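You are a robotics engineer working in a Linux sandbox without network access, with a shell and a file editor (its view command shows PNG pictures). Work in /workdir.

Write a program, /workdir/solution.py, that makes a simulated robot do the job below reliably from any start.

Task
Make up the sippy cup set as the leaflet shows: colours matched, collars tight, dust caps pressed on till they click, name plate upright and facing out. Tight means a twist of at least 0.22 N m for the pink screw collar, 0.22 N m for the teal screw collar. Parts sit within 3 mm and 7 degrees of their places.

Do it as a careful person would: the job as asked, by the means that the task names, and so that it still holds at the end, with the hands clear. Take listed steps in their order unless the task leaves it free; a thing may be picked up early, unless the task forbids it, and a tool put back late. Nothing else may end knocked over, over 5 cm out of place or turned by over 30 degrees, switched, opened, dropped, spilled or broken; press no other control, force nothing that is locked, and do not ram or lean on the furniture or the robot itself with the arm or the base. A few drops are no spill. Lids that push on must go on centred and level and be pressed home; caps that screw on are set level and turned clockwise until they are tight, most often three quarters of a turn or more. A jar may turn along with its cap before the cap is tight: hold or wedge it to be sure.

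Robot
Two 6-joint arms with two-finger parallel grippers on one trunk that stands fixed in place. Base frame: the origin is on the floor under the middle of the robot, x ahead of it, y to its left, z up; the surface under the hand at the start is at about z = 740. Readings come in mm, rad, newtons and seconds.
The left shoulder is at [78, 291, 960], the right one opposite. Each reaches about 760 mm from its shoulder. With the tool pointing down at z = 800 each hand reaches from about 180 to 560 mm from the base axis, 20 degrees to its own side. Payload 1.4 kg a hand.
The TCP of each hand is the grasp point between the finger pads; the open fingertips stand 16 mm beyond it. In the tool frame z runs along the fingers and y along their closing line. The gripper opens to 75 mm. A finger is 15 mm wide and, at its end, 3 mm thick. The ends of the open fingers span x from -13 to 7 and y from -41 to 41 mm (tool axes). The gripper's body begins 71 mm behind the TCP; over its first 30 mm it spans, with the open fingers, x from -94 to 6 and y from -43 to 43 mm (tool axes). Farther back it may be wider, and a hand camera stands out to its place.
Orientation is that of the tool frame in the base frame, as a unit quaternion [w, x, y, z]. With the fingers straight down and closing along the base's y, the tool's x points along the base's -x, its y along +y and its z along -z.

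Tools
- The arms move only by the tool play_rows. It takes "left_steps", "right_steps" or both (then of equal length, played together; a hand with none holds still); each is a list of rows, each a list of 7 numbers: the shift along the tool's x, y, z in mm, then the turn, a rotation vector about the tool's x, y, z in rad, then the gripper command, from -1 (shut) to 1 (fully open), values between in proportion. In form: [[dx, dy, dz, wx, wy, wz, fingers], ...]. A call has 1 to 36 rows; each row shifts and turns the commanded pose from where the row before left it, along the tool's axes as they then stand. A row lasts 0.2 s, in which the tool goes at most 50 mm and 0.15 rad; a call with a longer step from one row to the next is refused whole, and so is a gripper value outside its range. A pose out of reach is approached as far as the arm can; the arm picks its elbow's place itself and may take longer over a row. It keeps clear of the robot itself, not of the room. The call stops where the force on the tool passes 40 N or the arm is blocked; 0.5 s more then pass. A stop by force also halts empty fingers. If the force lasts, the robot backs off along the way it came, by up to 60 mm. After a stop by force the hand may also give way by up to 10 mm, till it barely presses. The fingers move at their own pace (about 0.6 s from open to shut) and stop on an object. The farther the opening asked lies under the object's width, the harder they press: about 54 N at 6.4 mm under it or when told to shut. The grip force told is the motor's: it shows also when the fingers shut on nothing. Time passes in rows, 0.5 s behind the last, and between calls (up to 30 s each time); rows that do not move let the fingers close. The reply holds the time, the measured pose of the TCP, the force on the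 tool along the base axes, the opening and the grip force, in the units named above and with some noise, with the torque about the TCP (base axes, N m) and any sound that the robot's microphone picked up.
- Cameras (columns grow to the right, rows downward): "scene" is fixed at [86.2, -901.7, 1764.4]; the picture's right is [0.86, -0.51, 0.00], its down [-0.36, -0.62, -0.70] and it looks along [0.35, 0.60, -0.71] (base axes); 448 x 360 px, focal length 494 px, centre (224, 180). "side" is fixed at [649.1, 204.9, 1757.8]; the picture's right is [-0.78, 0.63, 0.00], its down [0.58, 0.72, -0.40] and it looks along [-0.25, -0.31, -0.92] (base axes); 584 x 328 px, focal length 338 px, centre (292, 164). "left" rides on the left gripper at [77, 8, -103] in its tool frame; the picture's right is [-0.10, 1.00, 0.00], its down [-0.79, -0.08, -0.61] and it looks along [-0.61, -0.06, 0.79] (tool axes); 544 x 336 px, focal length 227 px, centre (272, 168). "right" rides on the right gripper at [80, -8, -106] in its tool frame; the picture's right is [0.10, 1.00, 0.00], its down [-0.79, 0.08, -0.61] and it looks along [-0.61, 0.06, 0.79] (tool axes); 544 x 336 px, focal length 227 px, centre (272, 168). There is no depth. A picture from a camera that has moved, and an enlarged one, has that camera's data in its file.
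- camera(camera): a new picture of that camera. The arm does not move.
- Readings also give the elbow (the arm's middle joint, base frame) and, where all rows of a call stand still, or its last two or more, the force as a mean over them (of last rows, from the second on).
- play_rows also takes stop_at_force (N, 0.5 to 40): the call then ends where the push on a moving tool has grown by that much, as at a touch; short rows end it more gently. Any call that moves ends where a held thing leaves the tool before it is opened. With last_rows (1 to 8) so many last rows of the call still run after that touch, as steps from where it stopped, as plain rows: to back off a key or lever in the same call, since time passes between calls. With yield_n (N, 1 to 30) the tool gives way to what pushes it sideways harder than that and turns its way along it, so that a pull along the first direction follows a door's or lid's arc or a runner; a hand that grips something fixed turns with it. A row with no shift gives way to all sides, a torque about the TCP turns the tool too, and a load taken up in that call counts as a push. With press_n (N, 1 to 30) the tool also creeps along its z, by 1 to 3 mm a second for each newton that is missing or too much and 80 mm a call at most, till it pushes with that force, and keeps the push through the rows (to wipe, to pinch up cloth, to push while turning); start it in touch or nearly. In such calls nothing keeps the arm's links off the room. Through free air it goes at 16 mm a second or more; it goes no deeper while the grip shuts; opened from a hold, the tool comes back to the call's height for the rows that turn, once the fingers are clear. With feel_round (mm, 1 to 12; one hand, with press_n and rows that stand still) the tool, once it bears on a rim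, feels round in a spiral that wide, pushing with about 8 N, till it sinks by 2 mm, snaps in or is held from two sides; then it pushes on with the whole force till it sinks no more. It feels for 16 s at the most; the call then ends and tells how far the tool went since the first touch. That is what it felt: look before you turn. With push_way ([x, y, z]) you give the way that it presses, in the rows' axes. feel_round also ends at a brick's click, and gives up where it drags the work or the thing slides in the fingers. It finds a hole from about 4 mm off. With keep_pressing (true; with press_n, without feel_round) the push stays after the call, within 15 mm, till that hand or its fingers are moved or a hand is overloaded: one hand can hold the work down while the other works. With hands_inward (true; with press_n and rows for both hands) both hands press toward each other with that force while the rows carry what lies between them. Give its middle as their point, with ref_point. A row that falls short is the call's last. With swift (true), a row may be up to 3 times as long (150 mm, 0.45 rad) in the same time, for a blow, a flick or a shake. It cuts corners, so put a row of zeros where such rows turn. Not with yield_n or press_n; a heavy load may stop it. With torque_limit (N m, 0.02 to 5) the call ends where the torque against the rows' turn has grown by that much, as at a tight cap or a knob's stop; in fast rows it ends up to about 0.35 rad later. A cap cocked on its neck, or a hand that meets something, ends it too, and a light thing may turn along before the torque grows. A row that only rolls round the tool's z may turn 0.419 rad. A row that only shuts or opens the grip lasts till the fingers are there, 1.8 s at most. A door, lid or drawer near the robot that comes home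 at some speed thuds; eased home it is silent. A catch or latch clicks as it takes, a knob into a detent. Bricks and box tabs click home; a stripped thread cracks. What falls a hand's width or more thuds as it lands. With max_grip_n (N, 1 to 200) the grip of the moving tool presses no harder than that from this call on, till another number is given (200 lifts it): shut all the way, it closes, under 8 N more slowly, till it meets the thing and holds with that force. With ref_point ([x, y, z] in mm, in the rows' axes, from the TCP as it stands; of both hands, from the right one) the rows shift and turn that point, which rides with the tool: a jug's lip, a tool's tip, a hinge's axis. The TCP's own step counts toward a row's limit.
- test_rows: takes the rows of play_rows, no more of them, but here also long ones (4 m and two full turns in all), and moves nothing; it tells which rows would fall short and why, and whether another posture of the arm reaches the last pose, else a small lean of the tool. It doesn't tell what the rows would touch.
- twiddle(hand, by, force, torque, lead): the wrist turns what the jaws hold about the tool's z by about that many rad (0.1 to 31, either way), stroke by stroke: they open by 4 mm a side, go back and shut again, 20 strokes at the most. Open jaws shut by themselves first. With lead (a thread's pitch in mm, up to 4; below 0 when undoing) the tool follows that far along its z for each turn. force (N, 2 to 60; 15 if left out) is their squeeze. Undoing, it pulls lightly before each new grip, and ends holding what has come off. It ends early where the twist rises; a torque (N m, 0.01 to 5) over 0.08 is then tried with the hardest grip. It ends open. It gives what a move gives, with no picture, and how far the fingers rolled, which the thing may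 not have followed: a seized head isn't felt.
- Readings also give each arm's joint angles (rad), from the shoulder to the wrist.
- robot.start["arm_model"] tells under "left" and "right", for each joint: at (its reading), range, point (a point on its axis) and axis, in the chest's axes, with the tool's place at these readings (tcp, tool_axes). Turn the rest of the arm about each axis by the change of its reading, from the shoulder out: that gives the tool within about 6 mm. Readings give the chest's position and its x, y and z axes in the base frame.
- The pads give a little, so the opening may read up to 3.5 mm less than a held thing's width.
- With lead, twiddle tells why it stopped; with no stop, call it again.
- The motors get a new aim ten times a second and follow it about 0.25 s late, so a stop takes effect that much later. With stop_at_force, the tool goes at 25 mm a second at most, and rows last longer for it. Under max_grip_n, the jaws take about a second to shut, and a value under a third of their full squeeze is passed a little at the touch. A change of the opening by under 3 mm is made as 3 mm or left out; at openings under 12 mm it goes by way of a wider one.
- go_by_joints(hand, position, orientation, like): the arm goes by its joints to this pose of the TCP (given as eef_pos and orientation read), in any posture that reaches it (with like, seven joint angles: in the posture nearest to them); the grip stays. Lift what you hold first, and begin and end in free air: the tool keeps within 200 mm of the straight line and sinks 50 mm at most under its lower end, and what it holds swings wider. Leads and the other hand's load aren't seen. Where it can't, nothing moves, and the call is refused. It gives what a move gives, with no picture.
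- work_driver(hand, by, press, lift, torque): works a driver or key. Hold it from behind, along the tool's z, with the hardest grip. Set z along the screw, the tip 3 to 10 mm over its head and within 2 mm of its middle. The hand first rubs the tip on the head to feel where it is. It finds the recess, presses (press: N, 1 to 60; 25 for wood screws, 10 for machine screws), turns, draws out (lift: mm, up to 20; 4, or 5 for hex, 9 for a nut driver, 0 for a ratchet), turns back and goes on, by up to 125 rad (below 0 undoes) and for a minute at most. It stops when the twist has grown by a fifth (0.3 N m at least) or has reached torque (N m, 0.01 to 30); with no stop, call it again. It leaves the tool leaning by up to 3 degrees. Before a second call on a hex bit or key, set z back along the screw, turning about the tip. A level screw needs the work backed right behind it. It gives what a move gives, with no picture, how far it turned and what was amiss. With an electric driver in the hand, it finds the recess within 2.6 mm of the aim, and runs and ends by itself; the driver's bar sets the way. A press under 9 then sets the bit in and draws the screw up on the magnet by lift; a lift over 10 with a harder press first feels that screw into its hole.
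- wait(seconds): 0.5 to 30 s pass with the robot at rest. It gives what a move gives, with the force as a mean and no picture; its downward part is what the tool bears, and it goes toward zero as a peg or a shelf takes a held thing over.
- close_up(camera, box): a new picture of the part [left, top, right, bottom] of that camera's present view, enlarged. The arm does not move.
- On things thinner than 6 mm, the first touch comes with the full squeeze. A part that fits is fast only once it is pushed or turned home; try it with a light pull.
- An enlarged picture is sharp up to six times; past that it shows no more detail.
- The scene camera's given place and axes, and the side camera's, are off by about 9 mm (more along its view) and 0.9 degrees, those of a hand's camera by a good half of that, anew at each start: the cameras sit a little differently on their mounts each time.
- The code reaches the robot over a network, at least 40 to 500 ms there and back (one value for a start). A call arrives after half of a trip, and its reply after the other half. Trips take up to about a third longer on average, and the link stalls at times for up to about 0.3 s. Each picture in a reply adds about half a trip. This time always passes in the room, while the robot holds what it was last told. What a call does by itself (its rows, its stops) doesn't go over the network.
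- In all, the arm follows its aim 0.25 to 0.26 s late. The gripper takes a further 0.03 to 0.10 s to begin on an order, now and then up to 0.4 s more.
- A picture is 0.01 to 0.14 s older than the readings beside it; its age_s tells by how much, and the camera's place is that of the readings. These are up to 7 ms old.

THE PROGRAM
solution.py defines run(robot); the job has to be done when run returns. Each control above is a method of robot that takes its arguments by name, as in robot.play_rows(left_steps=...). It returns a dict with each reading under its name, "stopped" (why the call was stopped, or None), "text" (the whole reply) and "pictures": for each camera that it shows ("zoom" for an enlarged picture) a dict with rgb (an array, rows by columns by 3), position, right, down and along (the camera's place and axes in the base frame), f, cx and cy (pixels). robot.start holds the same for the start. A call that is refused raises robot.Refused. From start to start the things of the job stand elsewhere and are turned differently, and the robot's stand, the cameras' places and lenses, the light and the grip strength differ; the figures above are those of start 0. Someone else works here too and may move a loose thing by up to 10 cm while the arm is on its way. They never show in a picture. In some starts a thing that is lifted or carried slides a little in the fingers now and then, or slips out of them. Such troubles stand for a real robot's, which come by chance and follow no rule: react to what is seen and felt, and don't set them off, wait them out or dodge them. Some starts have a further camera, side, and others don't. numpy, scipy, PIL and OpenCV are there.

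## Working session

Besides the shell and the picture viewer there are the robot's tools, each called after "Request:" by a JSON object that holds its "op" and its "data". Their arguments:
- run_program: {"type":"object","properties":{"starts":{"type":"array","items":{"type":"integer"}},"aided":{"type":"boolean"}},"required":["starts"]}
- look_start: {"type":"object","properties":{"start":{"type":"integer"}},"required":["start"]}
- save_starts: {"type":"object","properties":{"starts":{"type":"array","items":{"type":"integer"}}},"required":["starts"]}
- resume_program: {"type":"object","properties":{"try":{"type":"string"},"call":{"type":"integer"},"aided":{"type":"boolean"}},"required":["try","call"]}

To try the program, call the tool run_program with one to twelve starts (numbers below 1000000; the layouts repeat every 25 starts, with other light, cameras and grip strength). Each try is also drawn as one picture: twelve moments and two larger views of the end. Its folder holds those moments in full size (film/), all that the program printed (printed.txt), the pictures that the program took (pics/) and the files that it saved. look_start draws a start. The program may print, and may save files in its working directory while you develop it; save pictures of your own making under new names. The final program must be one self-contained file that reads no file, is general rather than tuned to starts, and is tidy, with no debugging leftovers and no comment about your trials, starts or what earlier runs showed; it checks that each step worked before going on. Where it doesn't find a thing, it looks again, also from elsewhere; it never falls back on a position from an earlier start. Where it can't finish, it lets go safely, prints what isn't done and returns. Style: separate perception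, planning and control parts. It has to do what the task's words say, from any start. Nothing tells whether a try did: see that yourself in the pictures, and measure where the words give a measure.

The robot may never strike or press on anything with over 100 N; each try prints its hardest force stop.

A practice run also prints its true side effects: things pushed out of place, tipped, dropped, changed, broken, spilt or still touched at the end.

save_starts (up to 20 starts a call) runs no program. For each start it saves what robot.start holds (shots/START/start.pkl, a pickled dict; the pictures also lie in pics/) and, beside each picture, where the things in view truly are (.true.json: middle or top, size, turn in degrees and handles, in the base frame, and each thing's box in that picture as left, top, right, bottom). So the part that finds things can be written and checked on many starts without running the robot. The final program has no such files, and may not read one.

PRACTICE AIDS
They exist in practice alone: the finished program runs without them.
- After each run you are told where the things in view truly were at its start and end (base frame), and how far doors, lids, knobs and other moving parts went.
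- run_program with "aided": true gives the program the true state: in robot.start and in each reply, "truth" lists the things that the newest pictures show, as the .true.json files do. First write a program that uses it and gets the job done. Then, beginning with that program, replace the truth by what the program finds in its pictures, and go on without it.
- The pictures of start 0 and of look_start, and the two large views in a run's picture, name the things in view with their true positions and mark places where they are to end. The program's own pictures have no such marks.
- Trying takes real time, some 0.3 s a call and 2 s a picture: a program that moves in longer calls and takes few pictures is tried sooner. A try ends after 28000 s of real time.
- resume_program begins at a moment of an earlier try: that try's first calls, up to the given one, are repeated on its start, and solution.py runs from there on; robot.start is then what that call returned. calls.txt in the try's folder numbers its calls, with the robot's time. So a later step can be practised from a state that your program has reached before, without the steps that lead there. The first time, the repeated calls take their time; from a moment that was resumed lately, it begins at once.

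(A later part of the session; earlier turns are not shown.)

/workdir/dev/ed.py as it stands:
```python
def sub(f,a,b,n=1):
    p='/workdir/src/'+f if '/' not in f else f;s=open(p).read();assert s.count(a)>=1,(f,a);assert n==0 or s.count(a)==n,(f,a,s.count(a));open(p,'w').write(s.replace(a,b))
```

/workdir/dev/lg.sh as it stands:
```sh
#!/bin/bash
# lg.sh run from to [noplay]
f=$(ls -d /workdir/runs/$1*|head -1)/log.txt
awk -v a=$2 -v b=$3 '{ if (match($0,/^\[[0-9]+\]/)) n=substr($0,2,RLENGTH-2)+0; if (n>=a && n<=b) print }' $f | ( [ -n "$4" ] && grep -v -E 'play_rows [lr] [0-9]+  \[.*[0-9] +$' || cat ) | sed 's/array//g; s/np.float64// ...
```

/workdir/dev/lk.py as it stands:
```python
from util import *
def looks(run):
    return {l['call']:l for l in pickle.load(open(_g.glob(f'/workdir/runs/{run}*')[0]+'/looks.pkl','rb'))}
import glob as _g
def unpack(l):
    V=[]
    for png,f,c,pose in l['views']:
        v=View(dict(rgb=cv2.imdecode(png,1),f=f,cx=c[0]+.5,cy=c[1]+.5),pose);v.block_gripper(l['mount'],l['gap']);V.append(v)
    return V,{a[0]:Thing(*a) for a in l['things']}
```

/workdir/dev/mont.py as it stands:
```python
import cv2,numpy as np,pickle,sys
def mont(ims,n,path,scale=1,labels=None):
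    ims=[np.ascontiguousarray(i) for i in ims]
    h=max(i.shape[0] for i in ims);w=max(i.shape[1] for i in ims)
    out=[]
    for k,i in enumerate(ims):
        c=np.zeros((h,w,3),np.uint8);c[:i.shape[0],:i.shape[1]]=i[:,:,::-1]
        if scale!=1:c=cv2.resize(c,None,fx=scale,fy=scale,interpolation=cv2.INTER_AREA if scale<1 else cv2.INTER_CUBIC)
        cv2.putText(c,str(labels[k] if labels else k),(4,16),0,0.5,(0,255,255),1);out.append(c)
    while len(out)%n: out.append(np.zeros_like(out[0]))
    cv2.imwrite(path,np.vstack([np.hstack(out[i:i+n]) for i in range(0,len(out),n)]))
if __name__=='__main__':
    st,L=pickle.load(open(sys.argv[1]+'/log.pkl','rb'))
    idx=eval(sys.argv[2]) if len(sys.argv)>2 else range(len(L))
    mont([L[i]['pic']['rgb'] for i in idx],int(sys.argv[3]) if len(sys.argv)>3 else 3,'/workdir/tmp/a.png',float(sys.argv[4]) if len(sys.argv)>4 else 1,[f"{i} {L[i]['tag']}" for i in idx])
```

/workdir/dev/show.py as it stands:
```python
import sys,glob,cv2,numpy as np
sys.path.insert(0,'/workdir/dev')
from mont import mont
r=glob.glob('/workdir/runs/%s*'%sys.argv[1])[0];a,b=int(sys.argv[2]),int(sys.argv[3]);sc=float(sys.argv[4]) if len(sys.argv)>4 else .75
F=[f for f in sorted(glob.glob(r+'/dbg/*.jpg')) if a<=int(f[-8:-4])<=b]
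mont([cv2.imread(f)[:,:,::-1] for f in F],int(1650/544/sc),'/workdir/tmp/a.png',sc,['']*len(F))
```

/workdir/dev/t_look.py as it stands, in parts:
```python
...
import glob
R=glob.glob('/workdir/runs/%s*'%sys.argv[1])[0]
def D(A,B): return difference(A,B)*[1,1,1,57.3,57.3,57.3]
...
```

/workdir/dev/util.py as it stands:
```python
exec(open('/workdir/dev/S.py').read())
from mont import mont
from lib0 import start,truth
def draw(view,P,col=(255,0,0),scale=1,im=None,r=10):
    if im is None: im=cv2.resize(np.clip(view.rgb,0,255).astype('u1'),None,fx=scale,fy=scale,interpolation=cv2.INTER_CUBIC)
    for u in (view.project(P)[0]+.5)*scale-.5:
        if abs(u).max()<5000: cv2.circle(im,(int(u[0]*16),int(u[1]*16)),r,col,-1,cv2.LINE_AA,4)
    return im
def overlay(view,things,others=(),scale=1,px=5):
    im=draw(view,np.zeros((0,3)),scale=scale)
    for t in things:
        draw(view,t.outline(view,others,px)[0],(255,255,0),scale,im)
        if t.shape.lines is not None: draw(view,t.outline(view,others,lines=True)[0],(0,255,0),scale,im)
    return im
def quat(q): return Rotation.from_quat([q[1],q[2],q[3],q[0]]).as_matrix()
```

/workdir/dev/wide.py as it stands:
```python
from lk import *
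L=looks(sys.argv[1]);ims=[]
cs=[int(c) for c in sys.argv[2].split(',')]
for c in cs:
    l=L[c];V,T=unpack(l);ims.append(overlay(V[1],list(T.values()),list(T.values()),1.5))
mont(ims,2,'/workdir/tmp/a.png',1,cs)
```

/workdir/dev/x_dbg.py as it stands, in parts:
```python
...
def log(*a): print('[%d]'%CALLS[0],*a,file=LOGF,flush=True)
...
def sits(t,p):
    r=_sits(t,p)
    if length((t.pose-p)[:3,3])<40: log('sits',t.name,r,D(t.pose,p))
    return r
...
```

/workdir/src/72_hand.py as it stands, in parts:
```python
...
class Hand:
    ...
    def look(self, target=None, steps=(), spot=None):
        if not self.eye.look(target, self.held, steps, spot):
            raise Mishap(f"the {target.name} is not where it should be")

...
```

```bash
cd /workdir; cat > dev/ev.sh <<'E'
#!/bin/bash
# ev.sh RUNNO : events of all starts of a run
for d in /workdir/runs/$1*; do echo "== $(basename $d)"; grep -E '^\[[0-9]+\] (DONE|FAILED|MISHAP|look.*FAIL|sits.*False|T |! .*stopped)' $d/log.txt | sed 's/  */ /g; s/ clock.*//' | awk '{ if ($2=="DONE") printf "%s%s.%s ", $1, substr($3,1,4), substr($4,1,1); else printf "\n   %s\n", substr($0,1,'${W:-150}') }' | grep -v '^$'; done
E
chmod +x dev/ev.sh; dev/ev.sh 022; ls runs/022_start0 | grep -v state | head -20
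```

```text
== 022_start0
   [30] look r FAIL dtool [4.2 2.5 0.6] | teal cup 0.09 [0. 0. 0. 0. 0. 0.] [497.4 -19.9 749. ]
   [30] MISHAP the teal cup is not where it should be
[111]cup.t [146]cup.p [195]ring.t [244]ring.p [352]spou.t [446]spou.p 
   [498] sits teal collar False [ 1.8 0.7 4.2 -0.1 -0.2 -0.2]
   [523] sits teal collar False [ 1. -0.1 3.9 0.3 -1.2 0.3]
[720]scre.t [971]scre.p [1023]squa.t [1060]squa.p [1112]plat. [1182]cap_.t [1254]cap_.p [1258]squa.t [1261]squa.p 
   [1262] T 2781.7445068359375 cpu 215.446521538
== 022_start1
   [30] ! approach the right arm was stopped: stopped in row 7 (right hand): the force on the tool passed its limit at 40 N (the readings are from after 
   [30] MISHAP the right arm was stopped: stopped in row 7 (right hand): the force on the tool passed its limit at 40 N (the readings are from after the 
[154]cup.t [192]cup.p [254]ring.t 
   [342] sits pink ring False [-10.3 -6.1 15.9 -8.5 13.5 -2.4]
[376]ring.p [456]spou.t [504]spou.p 
   [558] sits teal collar False [-0.9 -1.2 3.7 -0. -0.1 -0.2]
[757]scre.t [979]scre.p [1002]squa.t [1022]squa.p [1076]plat. [1173]cap_.t [1254]cap_.p [1258]squa.t [1261]squa.p 
   [1262] T 3460.1871349811554 cpu 219.60134469
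== 022_start18
[72]cup.t 
   [115] sits pink cup False [ 3.5 5.8 0.6 4.1 -2.7 -0.1]
[118]cup.p [165]ring.t [205]ring.p [301]spou.t [377]spou.p 
   [428] sits teal collar False [ 0.3 -0. 4. 0.3 -0.5 -0.2]
   [445] sits teal collar False [ 1.3 -0.3 3.9 -0.7 -1.1 0.1]
[632]scre.t [827]scre.p [852]squa.t [870]squa.p [927]plat. [995]cap_.t [1048]cap_.p [1052]squa.t [1055]squa.p 
   [1056] T 2454.941392183304 cpu 178.709836382
== 022_start7
[78]cup.t [117]cup.p [175]ring.t 
   [277] sits pink ring False [ 3.6 2. 0.4 2.8 -4.1 -0. ]
[302]ring.p [386]spou.t [480]spou.p [704]scre.t [941]scre.p [958]squa.t [979]squa.p 
   [1061] sits plate False [ 0.4 5.4 7.1 9.5 -0.7 -0.3]
   [1061] sits plate False [ 0.4 5.4 7.1 9.5 -0.7 -0.3]
   [1108] sits plate False [-0.1 2.6 3.5 0.3 0.2 -0.1]
   [1134] MISHAP the plate lies differently
   [1177] MISHAP the fingers missed the plate
   [1217] MISHAP the fingers missed the plate
   [1254] MISHAP the plate lies differently
   [1295] MISHAP the fingers missed the plate
   [1297] FAILED plate
   [1308] MISHAP the right arm falls short
   [1356] MISHAP the right arm falls short
   [1405] MISHAP the right arm falls short
   [1456] MISHAP the right arm falls short
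   [1508] MISHAP the right arm falls short
   [1512] FAILED cap_on teal
   [1526] look r FAIL dtool [-0.1 -0.2 -1.1] | pink cap 0.07 [0. 0. 0. 0. 0. 0.] [471.5 76.5 749. ]
   [1526] MISHAP the pink cap is not where it should be
[1644]cap_.p [1671]squa.p 
   [1673] T 3712.766396999359 cpu 274.417997676
== 022_start8
[67]cup.t [110]cup.p [160]ring.t [206]ring.p [248]spou.t 
   [292] sits pink spout False [-2.6 -0.3 4. -0.3 2.4 0.4]
[326]spou.p [515]scre.t [701]scre.p [721]squa.t [740]squa.p 
   [756] MISHAP the right arm has no free way
   [817] MISHAP the plate lies differently
   [859] MISHAP the right arm has no free way
   [943] MISHAP the right arm has no free way
   [1008] MISHAP the right arm has no free way
   [1032] FAILED plate
[1093]cap_.t [1159]cap_.p [1163]squa.t [1166]squa.p 
   [1167] T 2617.8988988399506 cpu 216.058192979
calls.txt
dbg
film
film.png
log.txt
looks.pkl
pics
printed.txt
solution.py
start.pkl
survey_26.pkl
survey_56.pkl
```

```bash
cd /workdir
W=190 dev/lg.sh 022_start1 26 33 | grep -v find; echo; W=190 dev/lg.sh 022_start0 26 31 | grep -v find; grep -E 'find teal cup' runs/022_start[01]/log.txt; cd dev; python3 wide.py 022_start0 30; cp ../tmp/a.png ../tmp/b.png; ls ../runs/022_start1/film ../runs/022_start1/pics | head -40
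```

```text
[26] > approach 'right' 'teal cup' 52 42 0 0 [544.6 28.4 749 ] 0
[26] > travel 'right' [516  -24.6 884.5]
[27] r 18 [522.4 -33.8 885.1] F [-0.8 0.6 1.3] M [-0.08 0.08 -0.08] gap 75.0 0.0 
[29] look r dtool [6.4 -6.8 -1.7] | teal cup 0.47 [0.5 0 0 0 0 0.1] [545.1 28.5 749.1]
[30] r 7 [552.5 21.9 856.6] F [-0.6 -0.1 2.7] M [-0.1 0.05 0.0] gap 75.0 0.3 stopped in row 7 right hand: the force on the tool passed its limit at 40 N the readings are from after the stop;
[30] ! approach the right arm was stopped: stopped in row 7 right hand: the force on the tool passed its limit at 40 N the readings are from after the stop; the commanded pose is now the mea
[30] MISHAP the right arm was stopped: stopped in row 7 right hand: the force on the tool passed its limit at 40 N the readings are from after the stop; the commanded pose is now the measure
[30] > withdraw -
[30] > withdraw right
[31] r 8 [520.1 -34.6 915.5] F [8.2 4.1 -0.3] M [0.0 -0.01 -0.02] gap 75.0 0.1 stops so far: 1 the hardest at 40 N
[32] r 2 [519.6 -34 919.6] F [6 2.9 1 ] M [-0.03 0.08 -0.05] gap 75.0 0.0 stops so far: 1 the hardest at 40 N
[32] > survey 
[32] > travel 'right' [230. -430. 1000.]
[33] r 22 [241.9 -445.4 1014.7] F [2.8 -1.7 1 ] M [0.03 -0.03 0.06] gap 75.0 0.1 stops so far: 1 the hardest at 40 N
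[33] > travel 'left' [305. 250. 980.]

[26] > approach 'right' 'teal cup' 52 21 0 0 [497.4 -19.9 749 ] 0
[26] > travel 'right' [476  -44.1 902.5]
[27] r 17 [475.3 -42 905.3] F [-6.6 -4.1 -1 ] M [-0.04 0.02 -0.06] gap 75.0 0.0 
[28] r 2 [479.7 -38.5 903.5] F [-9.7 -4.9 -1.6] M [-0.02 -0.05 -0.03] gap 75.0 0.1 
[30] look r FAIL dtool [4.2 2.5 0.6] | teal cup 0.09 [0 0 0 0 0 0.] [497.4 -19.9 749 ]
[30] ! approach the teal cup is not where it should be
[30] MISHAP the teal cup is not where it should be
[30] > withdraw -
[30] > withdraw -
[30] > survey 
[30] > travel 'right' [230. -430. 1000.]
[31] r 21 [227.8 -439.6 1002.9] F [2.6 -2.9 1.7] M [-0.02 -0.01 0.01] gap 75.0 0.1 
[31] > travel 'left' [305. 250. 980.]
runs/022_start0/log.txt:[26] find teal cup [497.4 -19.9 749. ] 0 was None
runs/022_start0/log.txt:[56] find teal cup [505.8  23.6 749. ] 0 was [497.4 -19.9 749. ]
runs/022_start1/log.txt:[26] find teal cup [544.6  28.4 749. ] 0 was None
runs/022_start1/log.txt:[58] find teal cup [544.4  33.4 749. ] 0 was [545.1  28.5 749.1]
../runs/022_start1/film:
00_0s.png
01_55s.png
02_135s.png
03_200s.png
04_309s.png
05_484s.png
06_737s.png
07_961s.png
08_1185s.png
09_1386s.png
10_1705s.png
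11_2060s.png

../runs/022_start1/pics:
000_left.json
000_left.png
000_right.json
000_right.png
000_scene.json
000_scene.png
000_side.json
000_side.png
004_left.json
004_left.png
006_left.json
006_left.png
009_left.json
009_left.png
011_left.json
011_left.png
014_left.json
014_left.png
016_left.json
016_left.png
021_right.json
021_right.png
023_right.json
023_right.png
026_right.json
```

```bash
cd /workdir/dev; ls ../runs/022_start1/dbg | head -5; W=190 ./lg.sh 022_start1 58 95 noplay | grep -v find | head -20; python3 wide.py 022_start1 29,$(ls ../runs/022_start1/dbg | sed -n 2p | sed 's/^0*//; s/.jpg//');  python3 -c "
import cv2,numpy as np
a=cv2.imread('/workdir/tmp/a.png');b=cv2.imread('/workdir/runs/022_start1/dbg/0029.jpg');c=cv2.imread('/workdir/runs/022_start1/film/01_55s.png');print(c.shape)
o=np.zeros((504+400,1632,3),'u1');o[:504]=a;o[504:840,:544]=b;o[504:504+min(400,c.shape[0]),560:560+c.shape[1]]=c[:400];cv2.imwrite('/workdir/tmp/a.png',o)"
```

```text
0029.jpg
0063.jpg
0066.jpg
0074.jpg
0077.jpg
[58] > travel 'right' [230. -430. 1000.]
[59] r 10 [243.8 -446.6 1007.5] F [3.3 -1.9 2.2] M [0.03 -0.04 0.04] gap 75.0 0.0 stops so far: 1 the hardest at 40 N
[59] > approach 'left' 'teal cup' 52 35 0 0 [544.4 33.4 749 ] 0
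[59] > travel 'left' [522.3 80  891.9]
[60] l 21 [519.2 72.1 896.8] F [-5.7 2.5 -0.2] M [0.06 0.05 0.01] gap 75.0 0.0 stops so far: 1 the hardest at 40 N
[61] l 2 [523.1 71.6 890.8] F [-5.9 2.1 0 ] M [0.02 0.04 0.06] gap 75.0 0.1 stops so far: 1 the hardest at 40 N
[63] look l dtool [1.5 2.5 -0.2] | teal cup 0.65 [0.2 0.3 0.1 0 -0 1.3] [544.6 33.6 749.1]
[64] l 7 [540.6 29.5 830.9] F [-6.7 3.5 -0.1] M [0.01 0.03 -0.05] gap 75.0 0.1 stops so far: 1 the hardest at 40 N
[66] look l dtool [1.7 2.1 0 ] | teal cup 0.53 [0.1 0.2 0.1 0 -0 -1.7] [544.7 33.9 749.3]
[67] l 3 [545.5 18.5 820.6] F [-7.4 4.2 1.3] M [-0.03 -0.03 0.03] gap 75.0 0.0 stops so far: 1 the hardest at 40 N
[68] l 2 [545 19.7 820 ] F [-6.9 4.4 0.5] M [-0.02 -0.02 0.04] gap 75.0 0.0 stops so far: 1 the hardest at 40 N
[69] l 2 [544.3 19.2 820.5] F [-6.9 3.4 0.2] M [0.03 -0.03 0.04] gap 75.0 0.1 stops so far: 1 the hardest at 40 N
[70] l 3 {'max_grip_n': 25} [542.8 20.2 818.7] F [-6.2 2.9 0 ] M [-0.03 -0.07 -0.01] gap 57.3 24.3 stops so far: 1 the hardest at 40 N
[71] l 3 [540.4 20.9 838 ] F [1.9 -0.7 -4.3] M [-0.05 -0.05 0.03] gap 57.3 25.0 stops so far: 1 the hardest at 40 N
[72] l 2 [542.6 20.9 844.5] F [8.5 -5 -3.7] M [-0.04 0.07 0.02] gap 57.3 24.8 stops so far: 1 the hardest at 40 N
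[74] look l dtool [-0.8 0.7 -0.8] | held 0.71 [1.1 0.2 -1.7 -0.2 0.4 0 ]
[74] > set_down 'board' [497.6 39.7 749 ]
[74] > travel 'left' [497.8 39  840.7]
[75] l 5 [497.6 27.4 842.3] F [8.2 -3.7 -1.6] M [0.05 0.0 0.06] gap 57.3 24.6 stops so far: 1 the hardest at 40 N
[75] > line_up 25 1.5
(400, 640, 3)Traceback (most recent call last):
  File "/workdir/dev/wide.py", line 5, in <module>
    l=L[c];V,T=unpack(l);ims.append(overlay(V[1],list(T.values()),list(T.values()),1.5))
      ~^^^
KeyError: 63
```

```bash
cd /workdir/dev; sed -i "s|_g.glob(f'/workdir/runs/{run}\*')\[0\]|sorted(_g.glob(f'/workdir/runs/{run}*'))[0]|" lk.py; sed -i "s|glob.glob('/workdir/runs/%s\*'%sys.argv\[1\])\[0\]|sorted(glob.glob('/workdir/runs/%s*'%sys.argv[1]))[0]|" show.py t_look.py; sed -i 's|s/play_rows //;|s/play_rows //; s/stops so far.*//;|' lg.sh; python3 wide.py 022_start1 29,63;  python3 -c "
import cv2,numpy as np
a=cv2.imread('/workdir/tmp/a.png');b=cv2.imread('/workdir/runs/022_start1/dbg/0029.jpg');c=cv2.imread('/workdir/runs/022_start1/film/01_55s.png')
o=np.zeros((504+400,1632,3),'u1');o[:504]=a;o[504:840,:544]=b;o[504:504+min(400,c.shape[0]),560:560+c.shape[1]]=c[:400];cv2.imwrite('/workdir/tmp/a.png',o)"
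```

```text
(no output)
```

View /workdir/tmp/a.png

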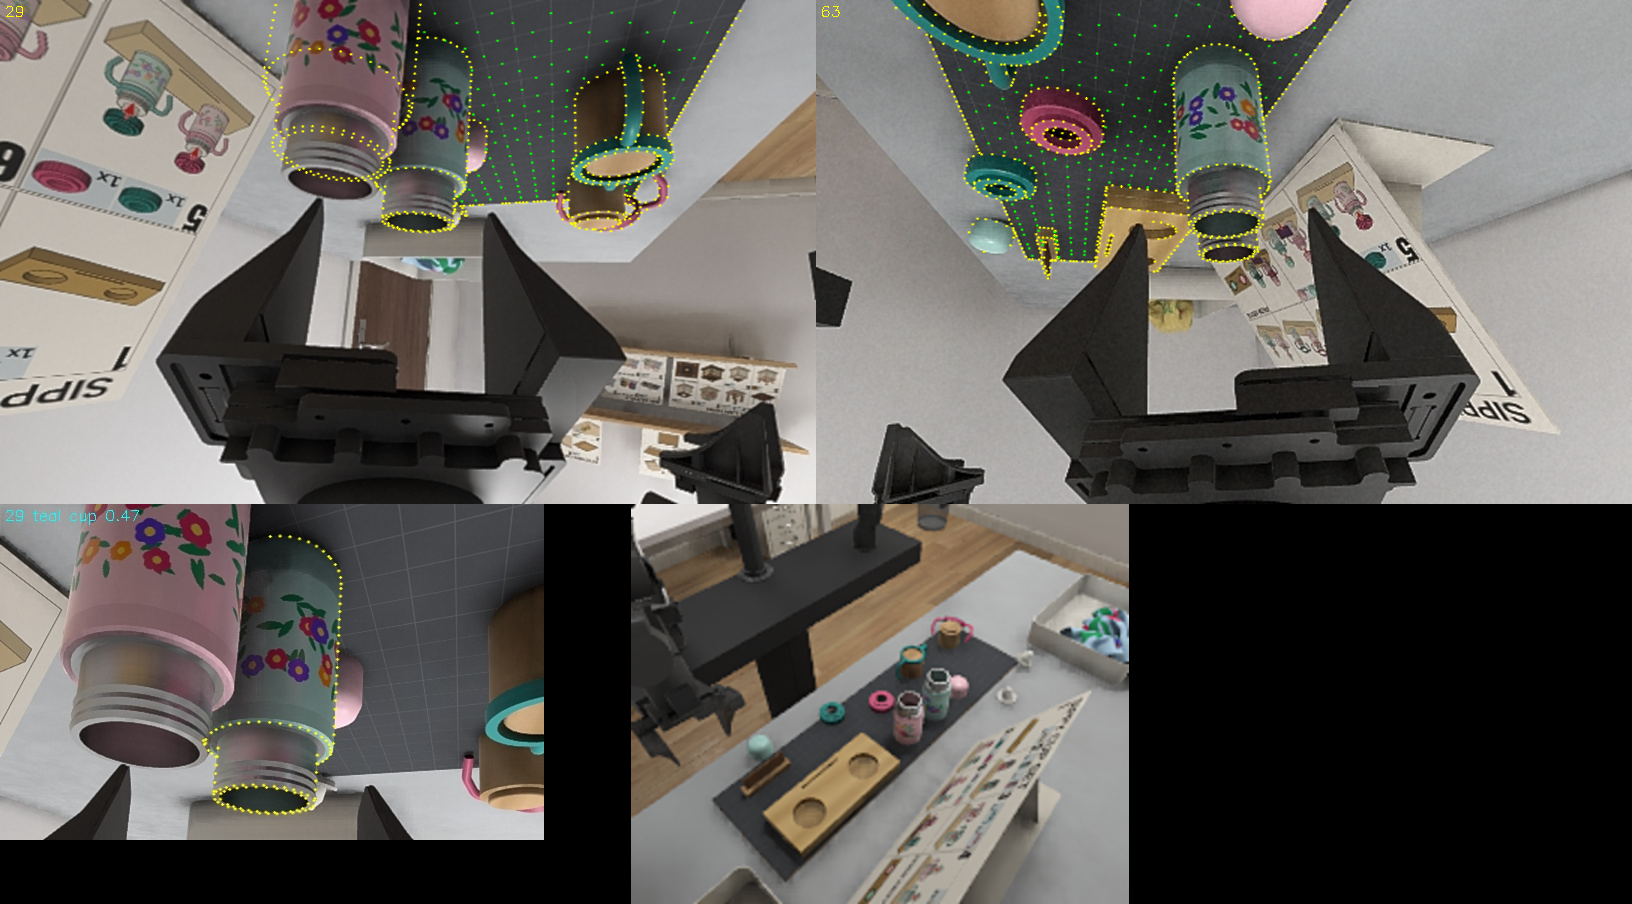

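```bash
cd /workdir/dev; grep -E 'find pink cup' ../runs/022_start1/log.txt; grep -E 'find pink cap' ../runs/022_start7/log.txt | tail -3; W=190 ./lg.sh 022_start8 740 760 ; W=190 ./lg.sh 022_start8 810 817 noplay;  W=190 ./lg.sh 022_start8 843 860 noplay| grep -v find
```

```text
[26] find pink cup [542.9 -61.5 749. ] 0 was None
[58] find pink cup [567.1 -19.3 749. ] 0 was [542.9 -61.5 749. ]
[26] find pink cap [470.9  76.5 749. ] 0 was None
[1562] find pink cap [447.1   8.2 749. ] 0 was [471.5  76.5 749. ]
[740] look r dtool [0.7 0.5 0.1] | pink ring 0.4 [-1.1 -0.1 0.7 -0.1 0.8 -1.6] [470 -440.7 802.4] | stand 0.62 [-0.4 -1.4 0 ]
[740] DONE square_ring pink clock 988.3
[740] STEP plate 
[740] > approach 'right' 'plate' 0 0 20 0 0 [312.1 -447.2 749 ] 0
[741] r 2 [451.3 -443 895.3] F [-2 1.5 -0.5] M [-0.01 -0.02 0.0] gap 23.8 0.0 
[741] > travel 'right' [311.5 -426.7 843.4]
[742] r 23 [315.1 -414.7 841 ] F [3.4 -1.8 0 ] M [0.04 0.0 0.06] gap 23.8 0.0 
[744] look r dtool [-0.6 0.7 -0.3] | plate 0.34 [-0.3 0.7 0 -0 0 0.4] [311.8 -446.5 749 ]
[745] r 4 [315.5 -427.4 809.9] F [-1 0.4 0.8] M [0.05 -0.08 -0.03] gap 23.8 0.0 
[747] look r dtool [0 -0.3 0.6] | plate 0.4 [0.5 0 0 -0 0 -0.6] [312.2 -446.5 749 ]
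[748] r 3 [314.1 -431.3 794.1] F [-1.3 1 1.4] M [-0.01 0.01 -0.02] gap 23.8 0.0 
[749] r 2 [316.1 -433 794.8] F [-3.1 2.2 0.1] M [-0.03 0.01 0.01] gap 23.8 0.1 
[750] r 2 [316 -433 794.9] F [2 0 -1.1] M [-0.03 0.02 -0.03] gap 23.8 0.0 
[751] r 2 [313.7 -432.6 793.8] F [2.6 0.7 -1.1] M [0.01 -0.02 -0.03] gap 23.8 0.0 
[752] r 2 [314.7 -432.6 794 ] F [-0.2 0.1 -1.6] M [0.02 0.0 -0.03] gap 23.8 0.1 
[753] r 3 {'max_grip_n': 35} [314.4 -432.6 794 ] F [0.9 -0.7 1.6] M [0.0 0.01 -0.01] gap 2.2 36.8 
[754] r 3 [314.4 -432.1 816.1] F [0.3 0 -2.5] M [0.01 -0.05 0.0] gap 2.2 36.7 
[756] look r dtool [0.1 0.8 -0.4] | held 0.6 [-0.7 0.2 -0.2 -0.1 0 0.1]
[756] > set_down 'stand' [514.7 -370  761.5]
[756] > travel 'right' [514.8 -373.9 831.8]
[756] ! travel the right arm has no free way
[756] ! set_down the right arm has no free way
[756] MISHAP the right arm has no free way
[756] > withdraw -
[757] r 3 [314.1 -432.2 840.9] F [-1.2 -0.4 -3.3] M [-0.02 -0.02 -0.05] gap 2.2 36.4 
[757] > set_down 'board' [312.1 -446.7 749 ]
[757] > travel 'right' [311.9 -443  819.4]
[758] r 3 [315.5 -432.9 820.2] F [-0.5 0.8 1.8] M [0.03 -0.02 -0.03] gap 2.2 36.6 
[758] > line_up 24 1.5
[760] look r dtool [0.2 -0.1 0.3] | held 0.72 [0.2 -0.3 -0.2 0.4 0 -0.1]
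[810] > travel 'right' [282.4 -418.4 845.8]
[813] look r dtool [0.1 1.7 -0 ] | plate 0.29 [0.8 0 0.1 -0.4 -1.3 -0.1] [304.1 -447.1 756 ]
[817] look r dtool [-0.3 -0.7 0.3] | plate 0.41 [9.7 -6.2 -2.7 -5.4 2.2 14.4] [313.8 -453.3 753.3]
[817] ! approach the plate lies differently
[817] MISHAP the plate lies differently
[817] > withdraw -
[817] > withdraw right
[843] > travel 'right' [440. -420. 975.]
[845] > approach 'right' 'plate' 0 0 20 0 0 [312.4 -446.5 749 ] 0
[846] > travel 'right' [311.8 -426  843.4]
[849] look r dtool [0.6 1.3 0.1] | plate 0.36 [-0.5 1.1 0 -0 0 0.5] [312 -445.5 749 ]
[853] look r dtool [-0.1 -0.1 -0.2] | plate 0.4 [0.5 -0.1 0 -0 0 -0.6] [312.4 -445.5 749 ]
[856] r 3 {'max_grip_n': 35} [315 -433.2 794.4] F [0.5 -0.1 -0.5] M [-0.03 0.0 0.0] gap 2.3 31.2 
[859] look r dtool [-0.3 -0 -0.2] | held 0.71 [0.2 -0.2 -0.2 0.3 -0.3 0 ]
[859] > set_down 'stand' [515.5 -368  761 ]
[859] > travel 'right' [515.6 -370.5 831.8]
[859] ! travel the right arm has no free way
[859] ! set_down the right arm has no free way
[859] MISHAP the right arm has no free way
[859] > withdraw -
[860] > set_down 'board' [312.1 -446.7 749 ]
[860] > travel 'right' [312  -444.2 819.8]
```

```bash
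cd /workdir/dev; W=175 ./lg.sh 022_start7 990 1135 | grep -v -E 'find|withdraw|travel' | awk '!/^\[[0-9]+\] r 2 /' | head -100; python3 show.py 022_start7 985 1134 .5
```

```text
[992] r 3 {'max_grip_n': 35} [359.8 -382.1 794.4] F [-0.4 -0.9 2.7] M [0.11 0.29 0.16] gap 2.3 35.2 
[993] r 3 [344.7 -378.6 809.9] F [1.8 3.2 -17.7] M [-0.11 0.39 -0.13] gap 2.6 35.5 
[994] r 3 [354.6 -385.2 816.5] F [-0.9 -3 -16.2] M [0.29 0.23 0.03] gap 2.6 36.5 
[999] look r dtool [-0.9 -0.3 0 ] | held 0.36 [0.5 0.7 0.1 -0.9 -0.1 0.2]
[999] > set_down 'stand' [459.3 -326.2 761.7]
[1000] r 8 [447.4 -320.2 833.5] F [-0.4 0.8 2.3] M [-0.07 -0.01 0.03] gap 2.3 34.5 
[1001] > line_up 24 1.5
[1003] look r dtool [2.4 -1.6 0.4] | stand 0.5 [-3.8 0.3 -0 0 -0 -0.3] [495.5 -327.5 749.6] | held 0.41 [1.1 0.1 0.4 0.1 -0.1 -0 ]
[1012] look r dtool [4.9 1.4 -0.3] | stand 0.68 [3.7 0.6 -0 -0 -0 0.9] [499.2 -326.9 749.6] | held 0.38 [0 -0.1 0.6 0.2 -0.2 -0.1]
[1015] look r dtool [0.4 0.5 0 ] | stand 0.69 [0.1 0 -0 0 -0 -0 ] [499.4 -326.9 749.6] | held 0.39 [-0 0 0.5 -0 -0.1 -0.1]
[1018] look r dtool [-0.2 0.4 -0.2] | stand 0.68 [0 -0.1 -0 0 -0 0 ] [499.4 -326.9 749.6] | held 0.4 [-0.1 -0 0.6 0.1 -0.2 0 ]
[1018] > lower 17.5  'miss' [0.5 -1.4 -4.9 -0.4 -0.2 -0.1]
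[1019] r 3 [442.1 -316 832.6] F [3.4 -0.6 0.3] M [0.04 0.04 0.0] gap 2.3 34.9 
[1020] r 3 [442.2 -316.5 831.7] F [-1.6 0.1 0.9] M [0.08 0.02 0.03] gap 2.3 34.5 
[1020] > line_up 17.5 0.8
[1022] look r dtool [0.2 -1 0.4] | stand 0.77 [0 0.1 -0 -0 -0 -0 ] [499.4 -326.9 749.6] | held 0.46 [2.6 0.1 0.9 0.1 -0.1 0 ]
[1031] look r dtool [1.9 0.3 -0.2] | stand 0.68 [0.1 0.1 -0 0 -0 0 ] [499.5 -326.8 749.5] | held 0.44 [0.9 -0.1 0.6 0.1 -0.2 0.4]
[1037] look r dtool [0 -0.3 -0.1] | stand 0.63 [0 -0 -0 -0 -0 -0.] [499.6 -326.8 749.5] | held 0.43 [1 0.1 0.6 0.1 -0.2 -0.2]
[1046] look r dtool [0.4 -0.8 0.3] | stand 0.73 [0 -0.1 -0 -0 -0 -0 ] [499.6 -326.9 749.5] | held 0.5 [1.2 0.2 0.8 -0.1 -0.2 -0.2]
[1050] r 32 [441.6 -313.1 829.7] F [-4.9 0.6 -0.6] M [0.0 -0.04 0.03] gap 2.3 34.4 
[1051] r 5 [440.8 -321.8 830.2] F [-4.8 1.7 0.3] M [0.0 -0.04 -0.02] gap 2.3 34.5 
[1052] r 5 [442.4 -315.6 825 ] F [4.6 -1 -0.6] M [0.05 -0.01 0.04] gap 2.3 34.3 
[1052] > lower 6.0 7 'miss' [-0.3 1.8 -3  -1.4 0.1 0.1]
[1053] r 4 [442 -311.5 822.4] F [3 -0.9 -1.1] M [0.05 0.03 0.05] gap 2.3 34.3 
[1055] look r dtool [-0.1 -0.2 -0.6] | stand 0.65 [-0 0.2 -0 0 -0 0.1] [499.6 -326.7 749.5] | held 0.52 [1.3 -1.3 1.1 1.7 -0.4 -0.9]
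[1055] sits plate True [0.5 -2.1 -1.7 0.5 -1.8 0.5]
[1057] r 5 [442.2 -327.7 870.2] F [0.3 1.2 -2.3] M [0.06 -0.01 -0.03] gap 23.4 0.0 
[1057] > inspect plate
[1059] r 17 [419.9 -323.1 861.5] F [-0.9 0.1 0.7] M [-0.02 0.08 0.03] gap 74.9 0.0 
[1061] look r dtool [5.8 -0.3 1.7] | plate 0.85 [-0.9 5.7 7 9.5 -0.6 -0.6] [458.7 -319.9 768.6] | stand 0.63 [-1.3 0.1 -0.3]
[1061] sits plate False [0.4 5.4 7.1 9.5 -0.7 -0.3]
[1061] sits plate False [0.4 5.4 7.1 9.5 -0.7 -0.3]
[1061] > approach 'right' 'plate' 0 180 10 0 0 [458.7 -319.9 768.6] 10
[1063] r 17 [442.4 -337.8 866 ] F [0.5 0.1 1 ] M [-0.02 0.03 0.02] gap 23.1 0.1 
[1065] look r dtool [1.1 -1 -0.2] | plate 0.74 [0.1 0.2 -0.4 -0.2 0.3 -0.1] [458.8 -319.7 768.2] | stand 0.65 [0.6 -0.1 0.2]
[1066] r 4 [442.4 -321.9 829.3] F [-0.4 -0.7 2.6] M [0.0 0.0 0.03] gap 23.1 0.0 
[1069] look r dtool [-0.4 0.1 -0.3] | plate 0.67 [0.1 0.8 -0.3 0.7 0.2 0 ] [458.9 -318.9 767.9] | stand 0.68 [0.1 -0.2 0.1]
[1072] r 3 {'max_grip_n': 35} [441.6 -317.9 816 ] F [0.1 0.2 -0.3] M [0.01 -0.02 0.02] gap 2.1 35.4 
[1073] r 3 [441.1 -318.1 838.5] F [1.7 -0.3 -2.5] M [-0.04 -0.02 0.02] gap 2.1 35.2 
[1075] look r dtool [0.2 -0.3 -0.2] | held 0.57 [-0.2 0.2 0.2 0.2 0.1 0.3]
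[1075] > set_down 'board' [373  -393.1 749 ]
[1076] r 32 [365.4 -388.6 823.5] F [0.3 0.5 1.2] M [0.07 -0.01 0.03] gap 2.1 35.6 
[1076] > line_up 24 1.5
[1078] look r dtool [0.8 0.7 -0.1] | held 0.75 [0.6 -0 0.3 0 0.3 0 ]
[1082] look r dtool [-0.6 -0.5 -0.1] | held 0.69 [0 0.1 0.3 -0.1 0.1 -0 ]
[1082] > lower 17.5  'miss' [0.5 0.6 -5.1 0.1 0.2 0.1]
[1083] r 3 [365 -389.3 820.6] F [-3 -0.3 -0.2] M [0.01 -0.06 0.01] gap 2.1 35.0 
[1084] r 3 [364.5 -389.2 818.9] F [-0.3 -1.2 2.6] M [0.04 0.03 0.06] gap 2.1 35.2 
[1084] > line_up 17.5 0.8
[1086] look r dtool [-0.1 -0.5 0.5] | held 0.69 [0 -0 0.1 0 0.1 -0 ]
[1095] look r dtool [0.5 0.5 -0.3] | held 0.75 [0 -0.1 0.3 0.1 0.1 -0 ]
[1101] look r dtool [-0.4 -0.3 0.2] | held 0.73 [-0 0.1 0.3 -0.1 0 0 ]
[1102] r 31 [364.7 -386.5 814.8] F [1.1 -0.4 3.3] M [0.04 0.03 0.0] gap 2.1 34.9 
[1103] r 5 [366 -378.4 814.7] F [1.5 -2 1.3] M [0.03 0.0 0.01] gap 2.1 35.5 
[1104] r 5 [364.7 -381.5 810.2] F [-3.1 3.5 6 ] M [-0.21 0.05 -0.04] gap 2.1 35.1 
[1104] > lower 6.0 7 'miss' [0.2 -3.3 -4.6 1.3 -0.1 0.1]
[1105] r 3 [363.7 -384.1 809.5] F [-2.7 1.9 0.9] M [-0.04 0.0 -0.05] gap 2.1 35.7 
[1106] r 3 [364.4 -386.3 808 ] F [-1.2 1.8 9.3] M [0.03 0.11 0.04] gap 2.3 35.6 
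[1108] look r dtool [0.4 0.9 0.4] | held 0.74 [-0.5 -0.2 -0.7 0.4 0.2 -0 ]
[1108] sits plate False [-0.1 2.6 3.5 0.3 0.2 -0.1]
[1109] > line_up 17.5 0.8
[1111] look r dtool [-0.2 -0.3 -0.6] | held 0.75 [-0.2 0.2 -0.1 -0.2 0.1 -0 ]
[1115] look r dtool [0.2 -0.6 0.2] | held 0.68 [-0 0.1 0.1 -0.1 0 -0 ]
[1116] r 31 [365.3 -385.9 812.4] F [3.5 -0.8 3.3] M [0.14 0.06 0.03] gap 2.1 35.6 
[1117] r 5 [365.7 -379.1 813 ] F [0.2 -1.5 0.6] M [-0.1 -0.01 0.02] gap 2.1 35.9 
[1118] r 5 [364.4 -382.9 808.5] F [-2.6 0.7 2 ] M [-0.11 0.0 -0.03] gap 2.1 35.4 
[1118] > lower 6.0 10 'miss' [-0.2 -1  -3.4 1.5 0.2 0.6]
[1119] r 3 [363.5 -386 807.3] F [-2.1 2.4 4.3] M [-0.07 0.04 -0.01] gap 2.3 35.3 
[1122] look r dtool [-0.1 0.5 0.5] | held 0.62 [-0.3 0 -0.6 0 0.1 0.1]
[1122] sits plate True [-0.3 1.3 2.6 -0 -0.2 -0.3]
[1124] r 5 [361.8 -376.7 851.9] F [0.8 0.1 -2.8] M [0.02 -0.03 0.04] gap 23.1 0.0 
[1127] look r dtool [0.6 -1.2 -0.1] | plate 0.45 [0.6 17 8 35.1 -2.9 0.4] [373.5 -376.1 757 ]
[1127] > approach 'right' 'plate' 0 180 20 0 0 [373.5 -376.1 757 ] 35
[1128] r 6 [361.6 -413.9 845.1] F [-2.8 3.2 0.5] M [-0.02 0.05 -0.03] gap 23.1 0.0 
[1130] look r dtool [-1.5 -0.6 0.7] | plate 0.34 [-0.1 -4.8 -0.3 0.6 -1.6 1.2] [373.5 -380.9 756.7]
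[1131] r 4 [360.2 -408.1 807.8] F [-1 1.8 1.9] M [0.01 0.04 -0.05] gap 23.1 0.0 
[1134] look r dtool [-1.4 0.5 -0.1] | plate 0.54 [-8.5 -4.1 3.5 1.9 -0.4 -1.1] [365 -385 760.2]
[1134] ! approach the plate lies differently
[1134] MISHAP the plate lies differently
[1135] r 5 [357.9 -422 853.7] F [0.9 1.1 -2.5] M [-0.05 0.04 -0.03] gap 23.1 0.0 
[1135] > survey 
```

View /workdir/tmp/a.png

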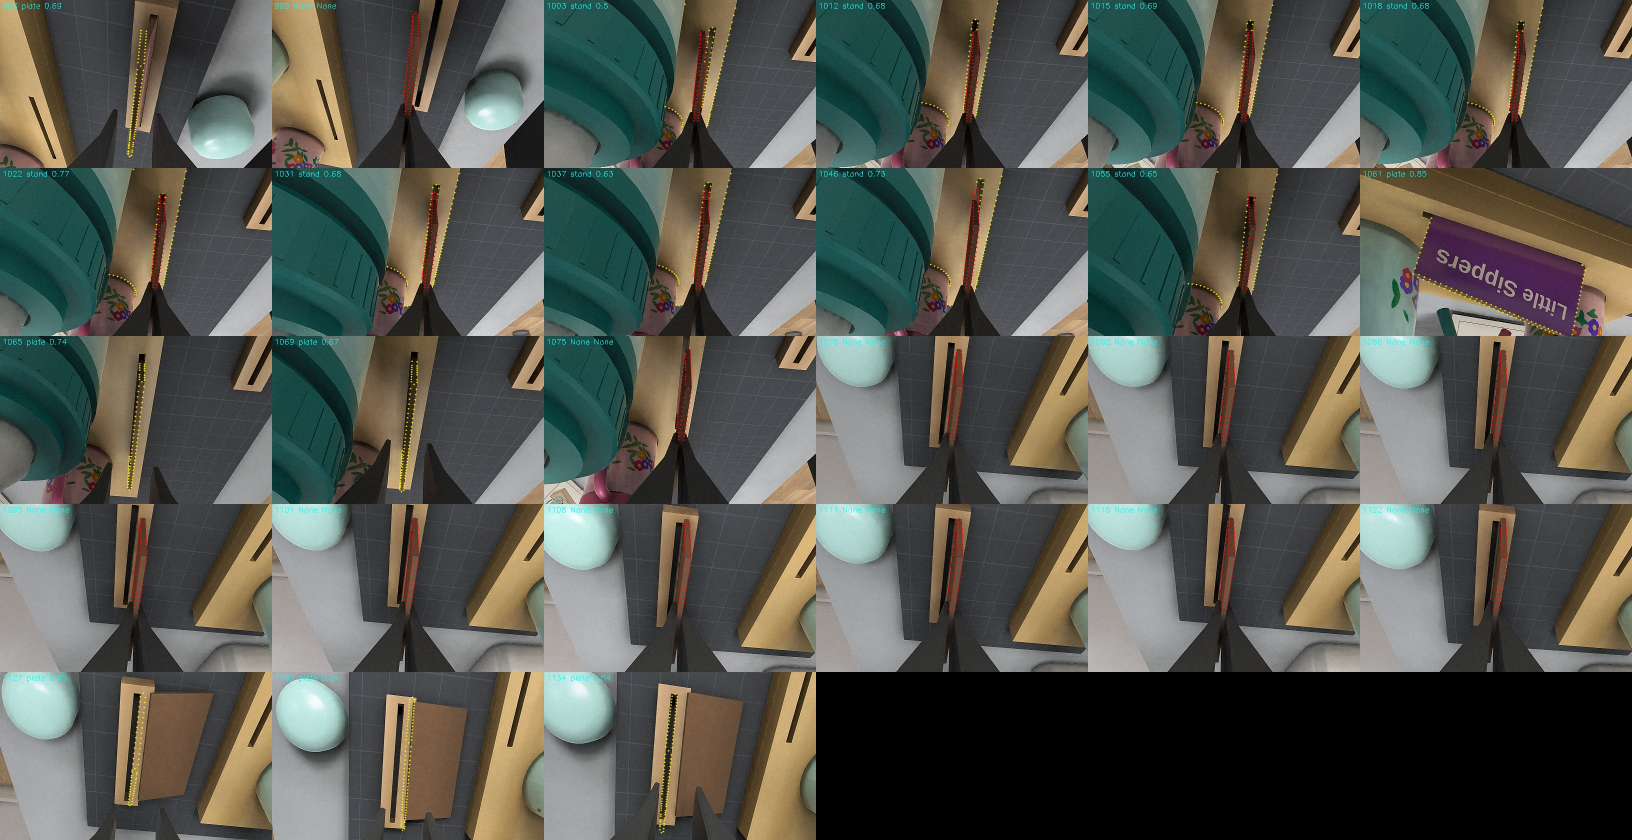

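```bash
cd /workdir/dev; W=175 ./lg.sh 022_start7 940 990 | grep -E 'look|approach|inspect'; python3 wide.py 022_start7 $(ls ../runs/022_start7/dbg | sed 's/^0*//; s/.jpg//' | awk '$1>970 && $1<1000' | tr '\n' ',')1078,1122
```

```text
[941] look r dtool [-0.7 -0.1 0.7] | pink collar 0.62 [-0.2 0.1 0.4 -0 -0.3 -0 ] [507.6 -259.4 861.8] | stand 0.58 [0.7 0.2 -0.1]
[941] > inspect teal ring
[944] look r dtool [-1 -1.4 0.2] | teal ring 0.49 [-0.5 -0.2 0 0.2 0.1 83.7] [502.6 -396.7 802.1] | stand 0.62 [0.4 -1.1 0 ]
[944] > approach 'right' 'teal ring' 66 21 0 0 [503.2 -396.5 802.1] 0
[947] look r dtool [0.2 -0.1 0.7] | teal ring 0.44 [-1 -0.5 -0 0 0.2 -0.4] [502.9 -395.9 802 ] | stand 0.67 [0.5 1.1 0.3]
[950] look r dtool [-0.2 -0.8 0.1] | teal ring 0.45 [-1 -0.6 0.1 -0 0.1 -0.4] [503 -396 802.2] | stand 0.64 [0 0.1 0 ]
[955] > inspect teal ring
[958] look r dtool [-0.6 -0.3 0 ] | teal ring 0.51 [0.8 1.4 0.2 -0.3 -0 1.1] [503.1 -395.5 802.4] | stand 0.63 [-0.5 -0.9 -0.2]
[958] > inspect pink ring
[961] look r dtool [-0.3 -0.1 0.6] | pink ring 0.51 [0.4 0.6 0.6 -0.3 -0.1 -68.3] [508.5 -259.7 802.7] | stand 0.64 [0.3 0.1 0.2]
[961] > approach 'right' 'pink ring' 130 14 0 0 [508.1 -260.3 802.2] 0
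[964] look r dtool [-0.5 -0.7 0.1] | pink ring 0.52 [1 -0 -0.3 -0.7 -0.3 -0.2] [509.1 -258.6 801.8] | stand 0.69 [-0.1 1.7 -0.1]
[968] look r dtool [-0.1 -0.4 -0 ] | pink ring 0.49 [0.9 -0.1 -0.4 -0.8 -0.2 -0.1] [509.1 -258.7 801.8] | stand 0.7 [0.1 0 -0 ]
[976] > inspect pink ring
[979] look r dtool [-0 0.2 -0.5] | pink ring 0.44 [-1 0.5 0.5 -0.3 0.7 1.1] [509 -259.9 802.3] | stand 0.61 [0.5 -1.6 -0.4]
[979] > approach 'right' 'plate' 0 180 20 0 0 [379.4 -395.9 744.1] 11
[984] look r dtool [-0.4 2 -0.1] | plate 0.66 [2.4 9.4 1.3 0.6 0.3 1.2] [381.7 -386.6 745.4]
[988] look r dtool [0.2 -0.6 0.3] | plate 0.69 [-1.6 -0.1 1.2 0.4 1.7 0.2] [380.1 -386.7 746.6]
```

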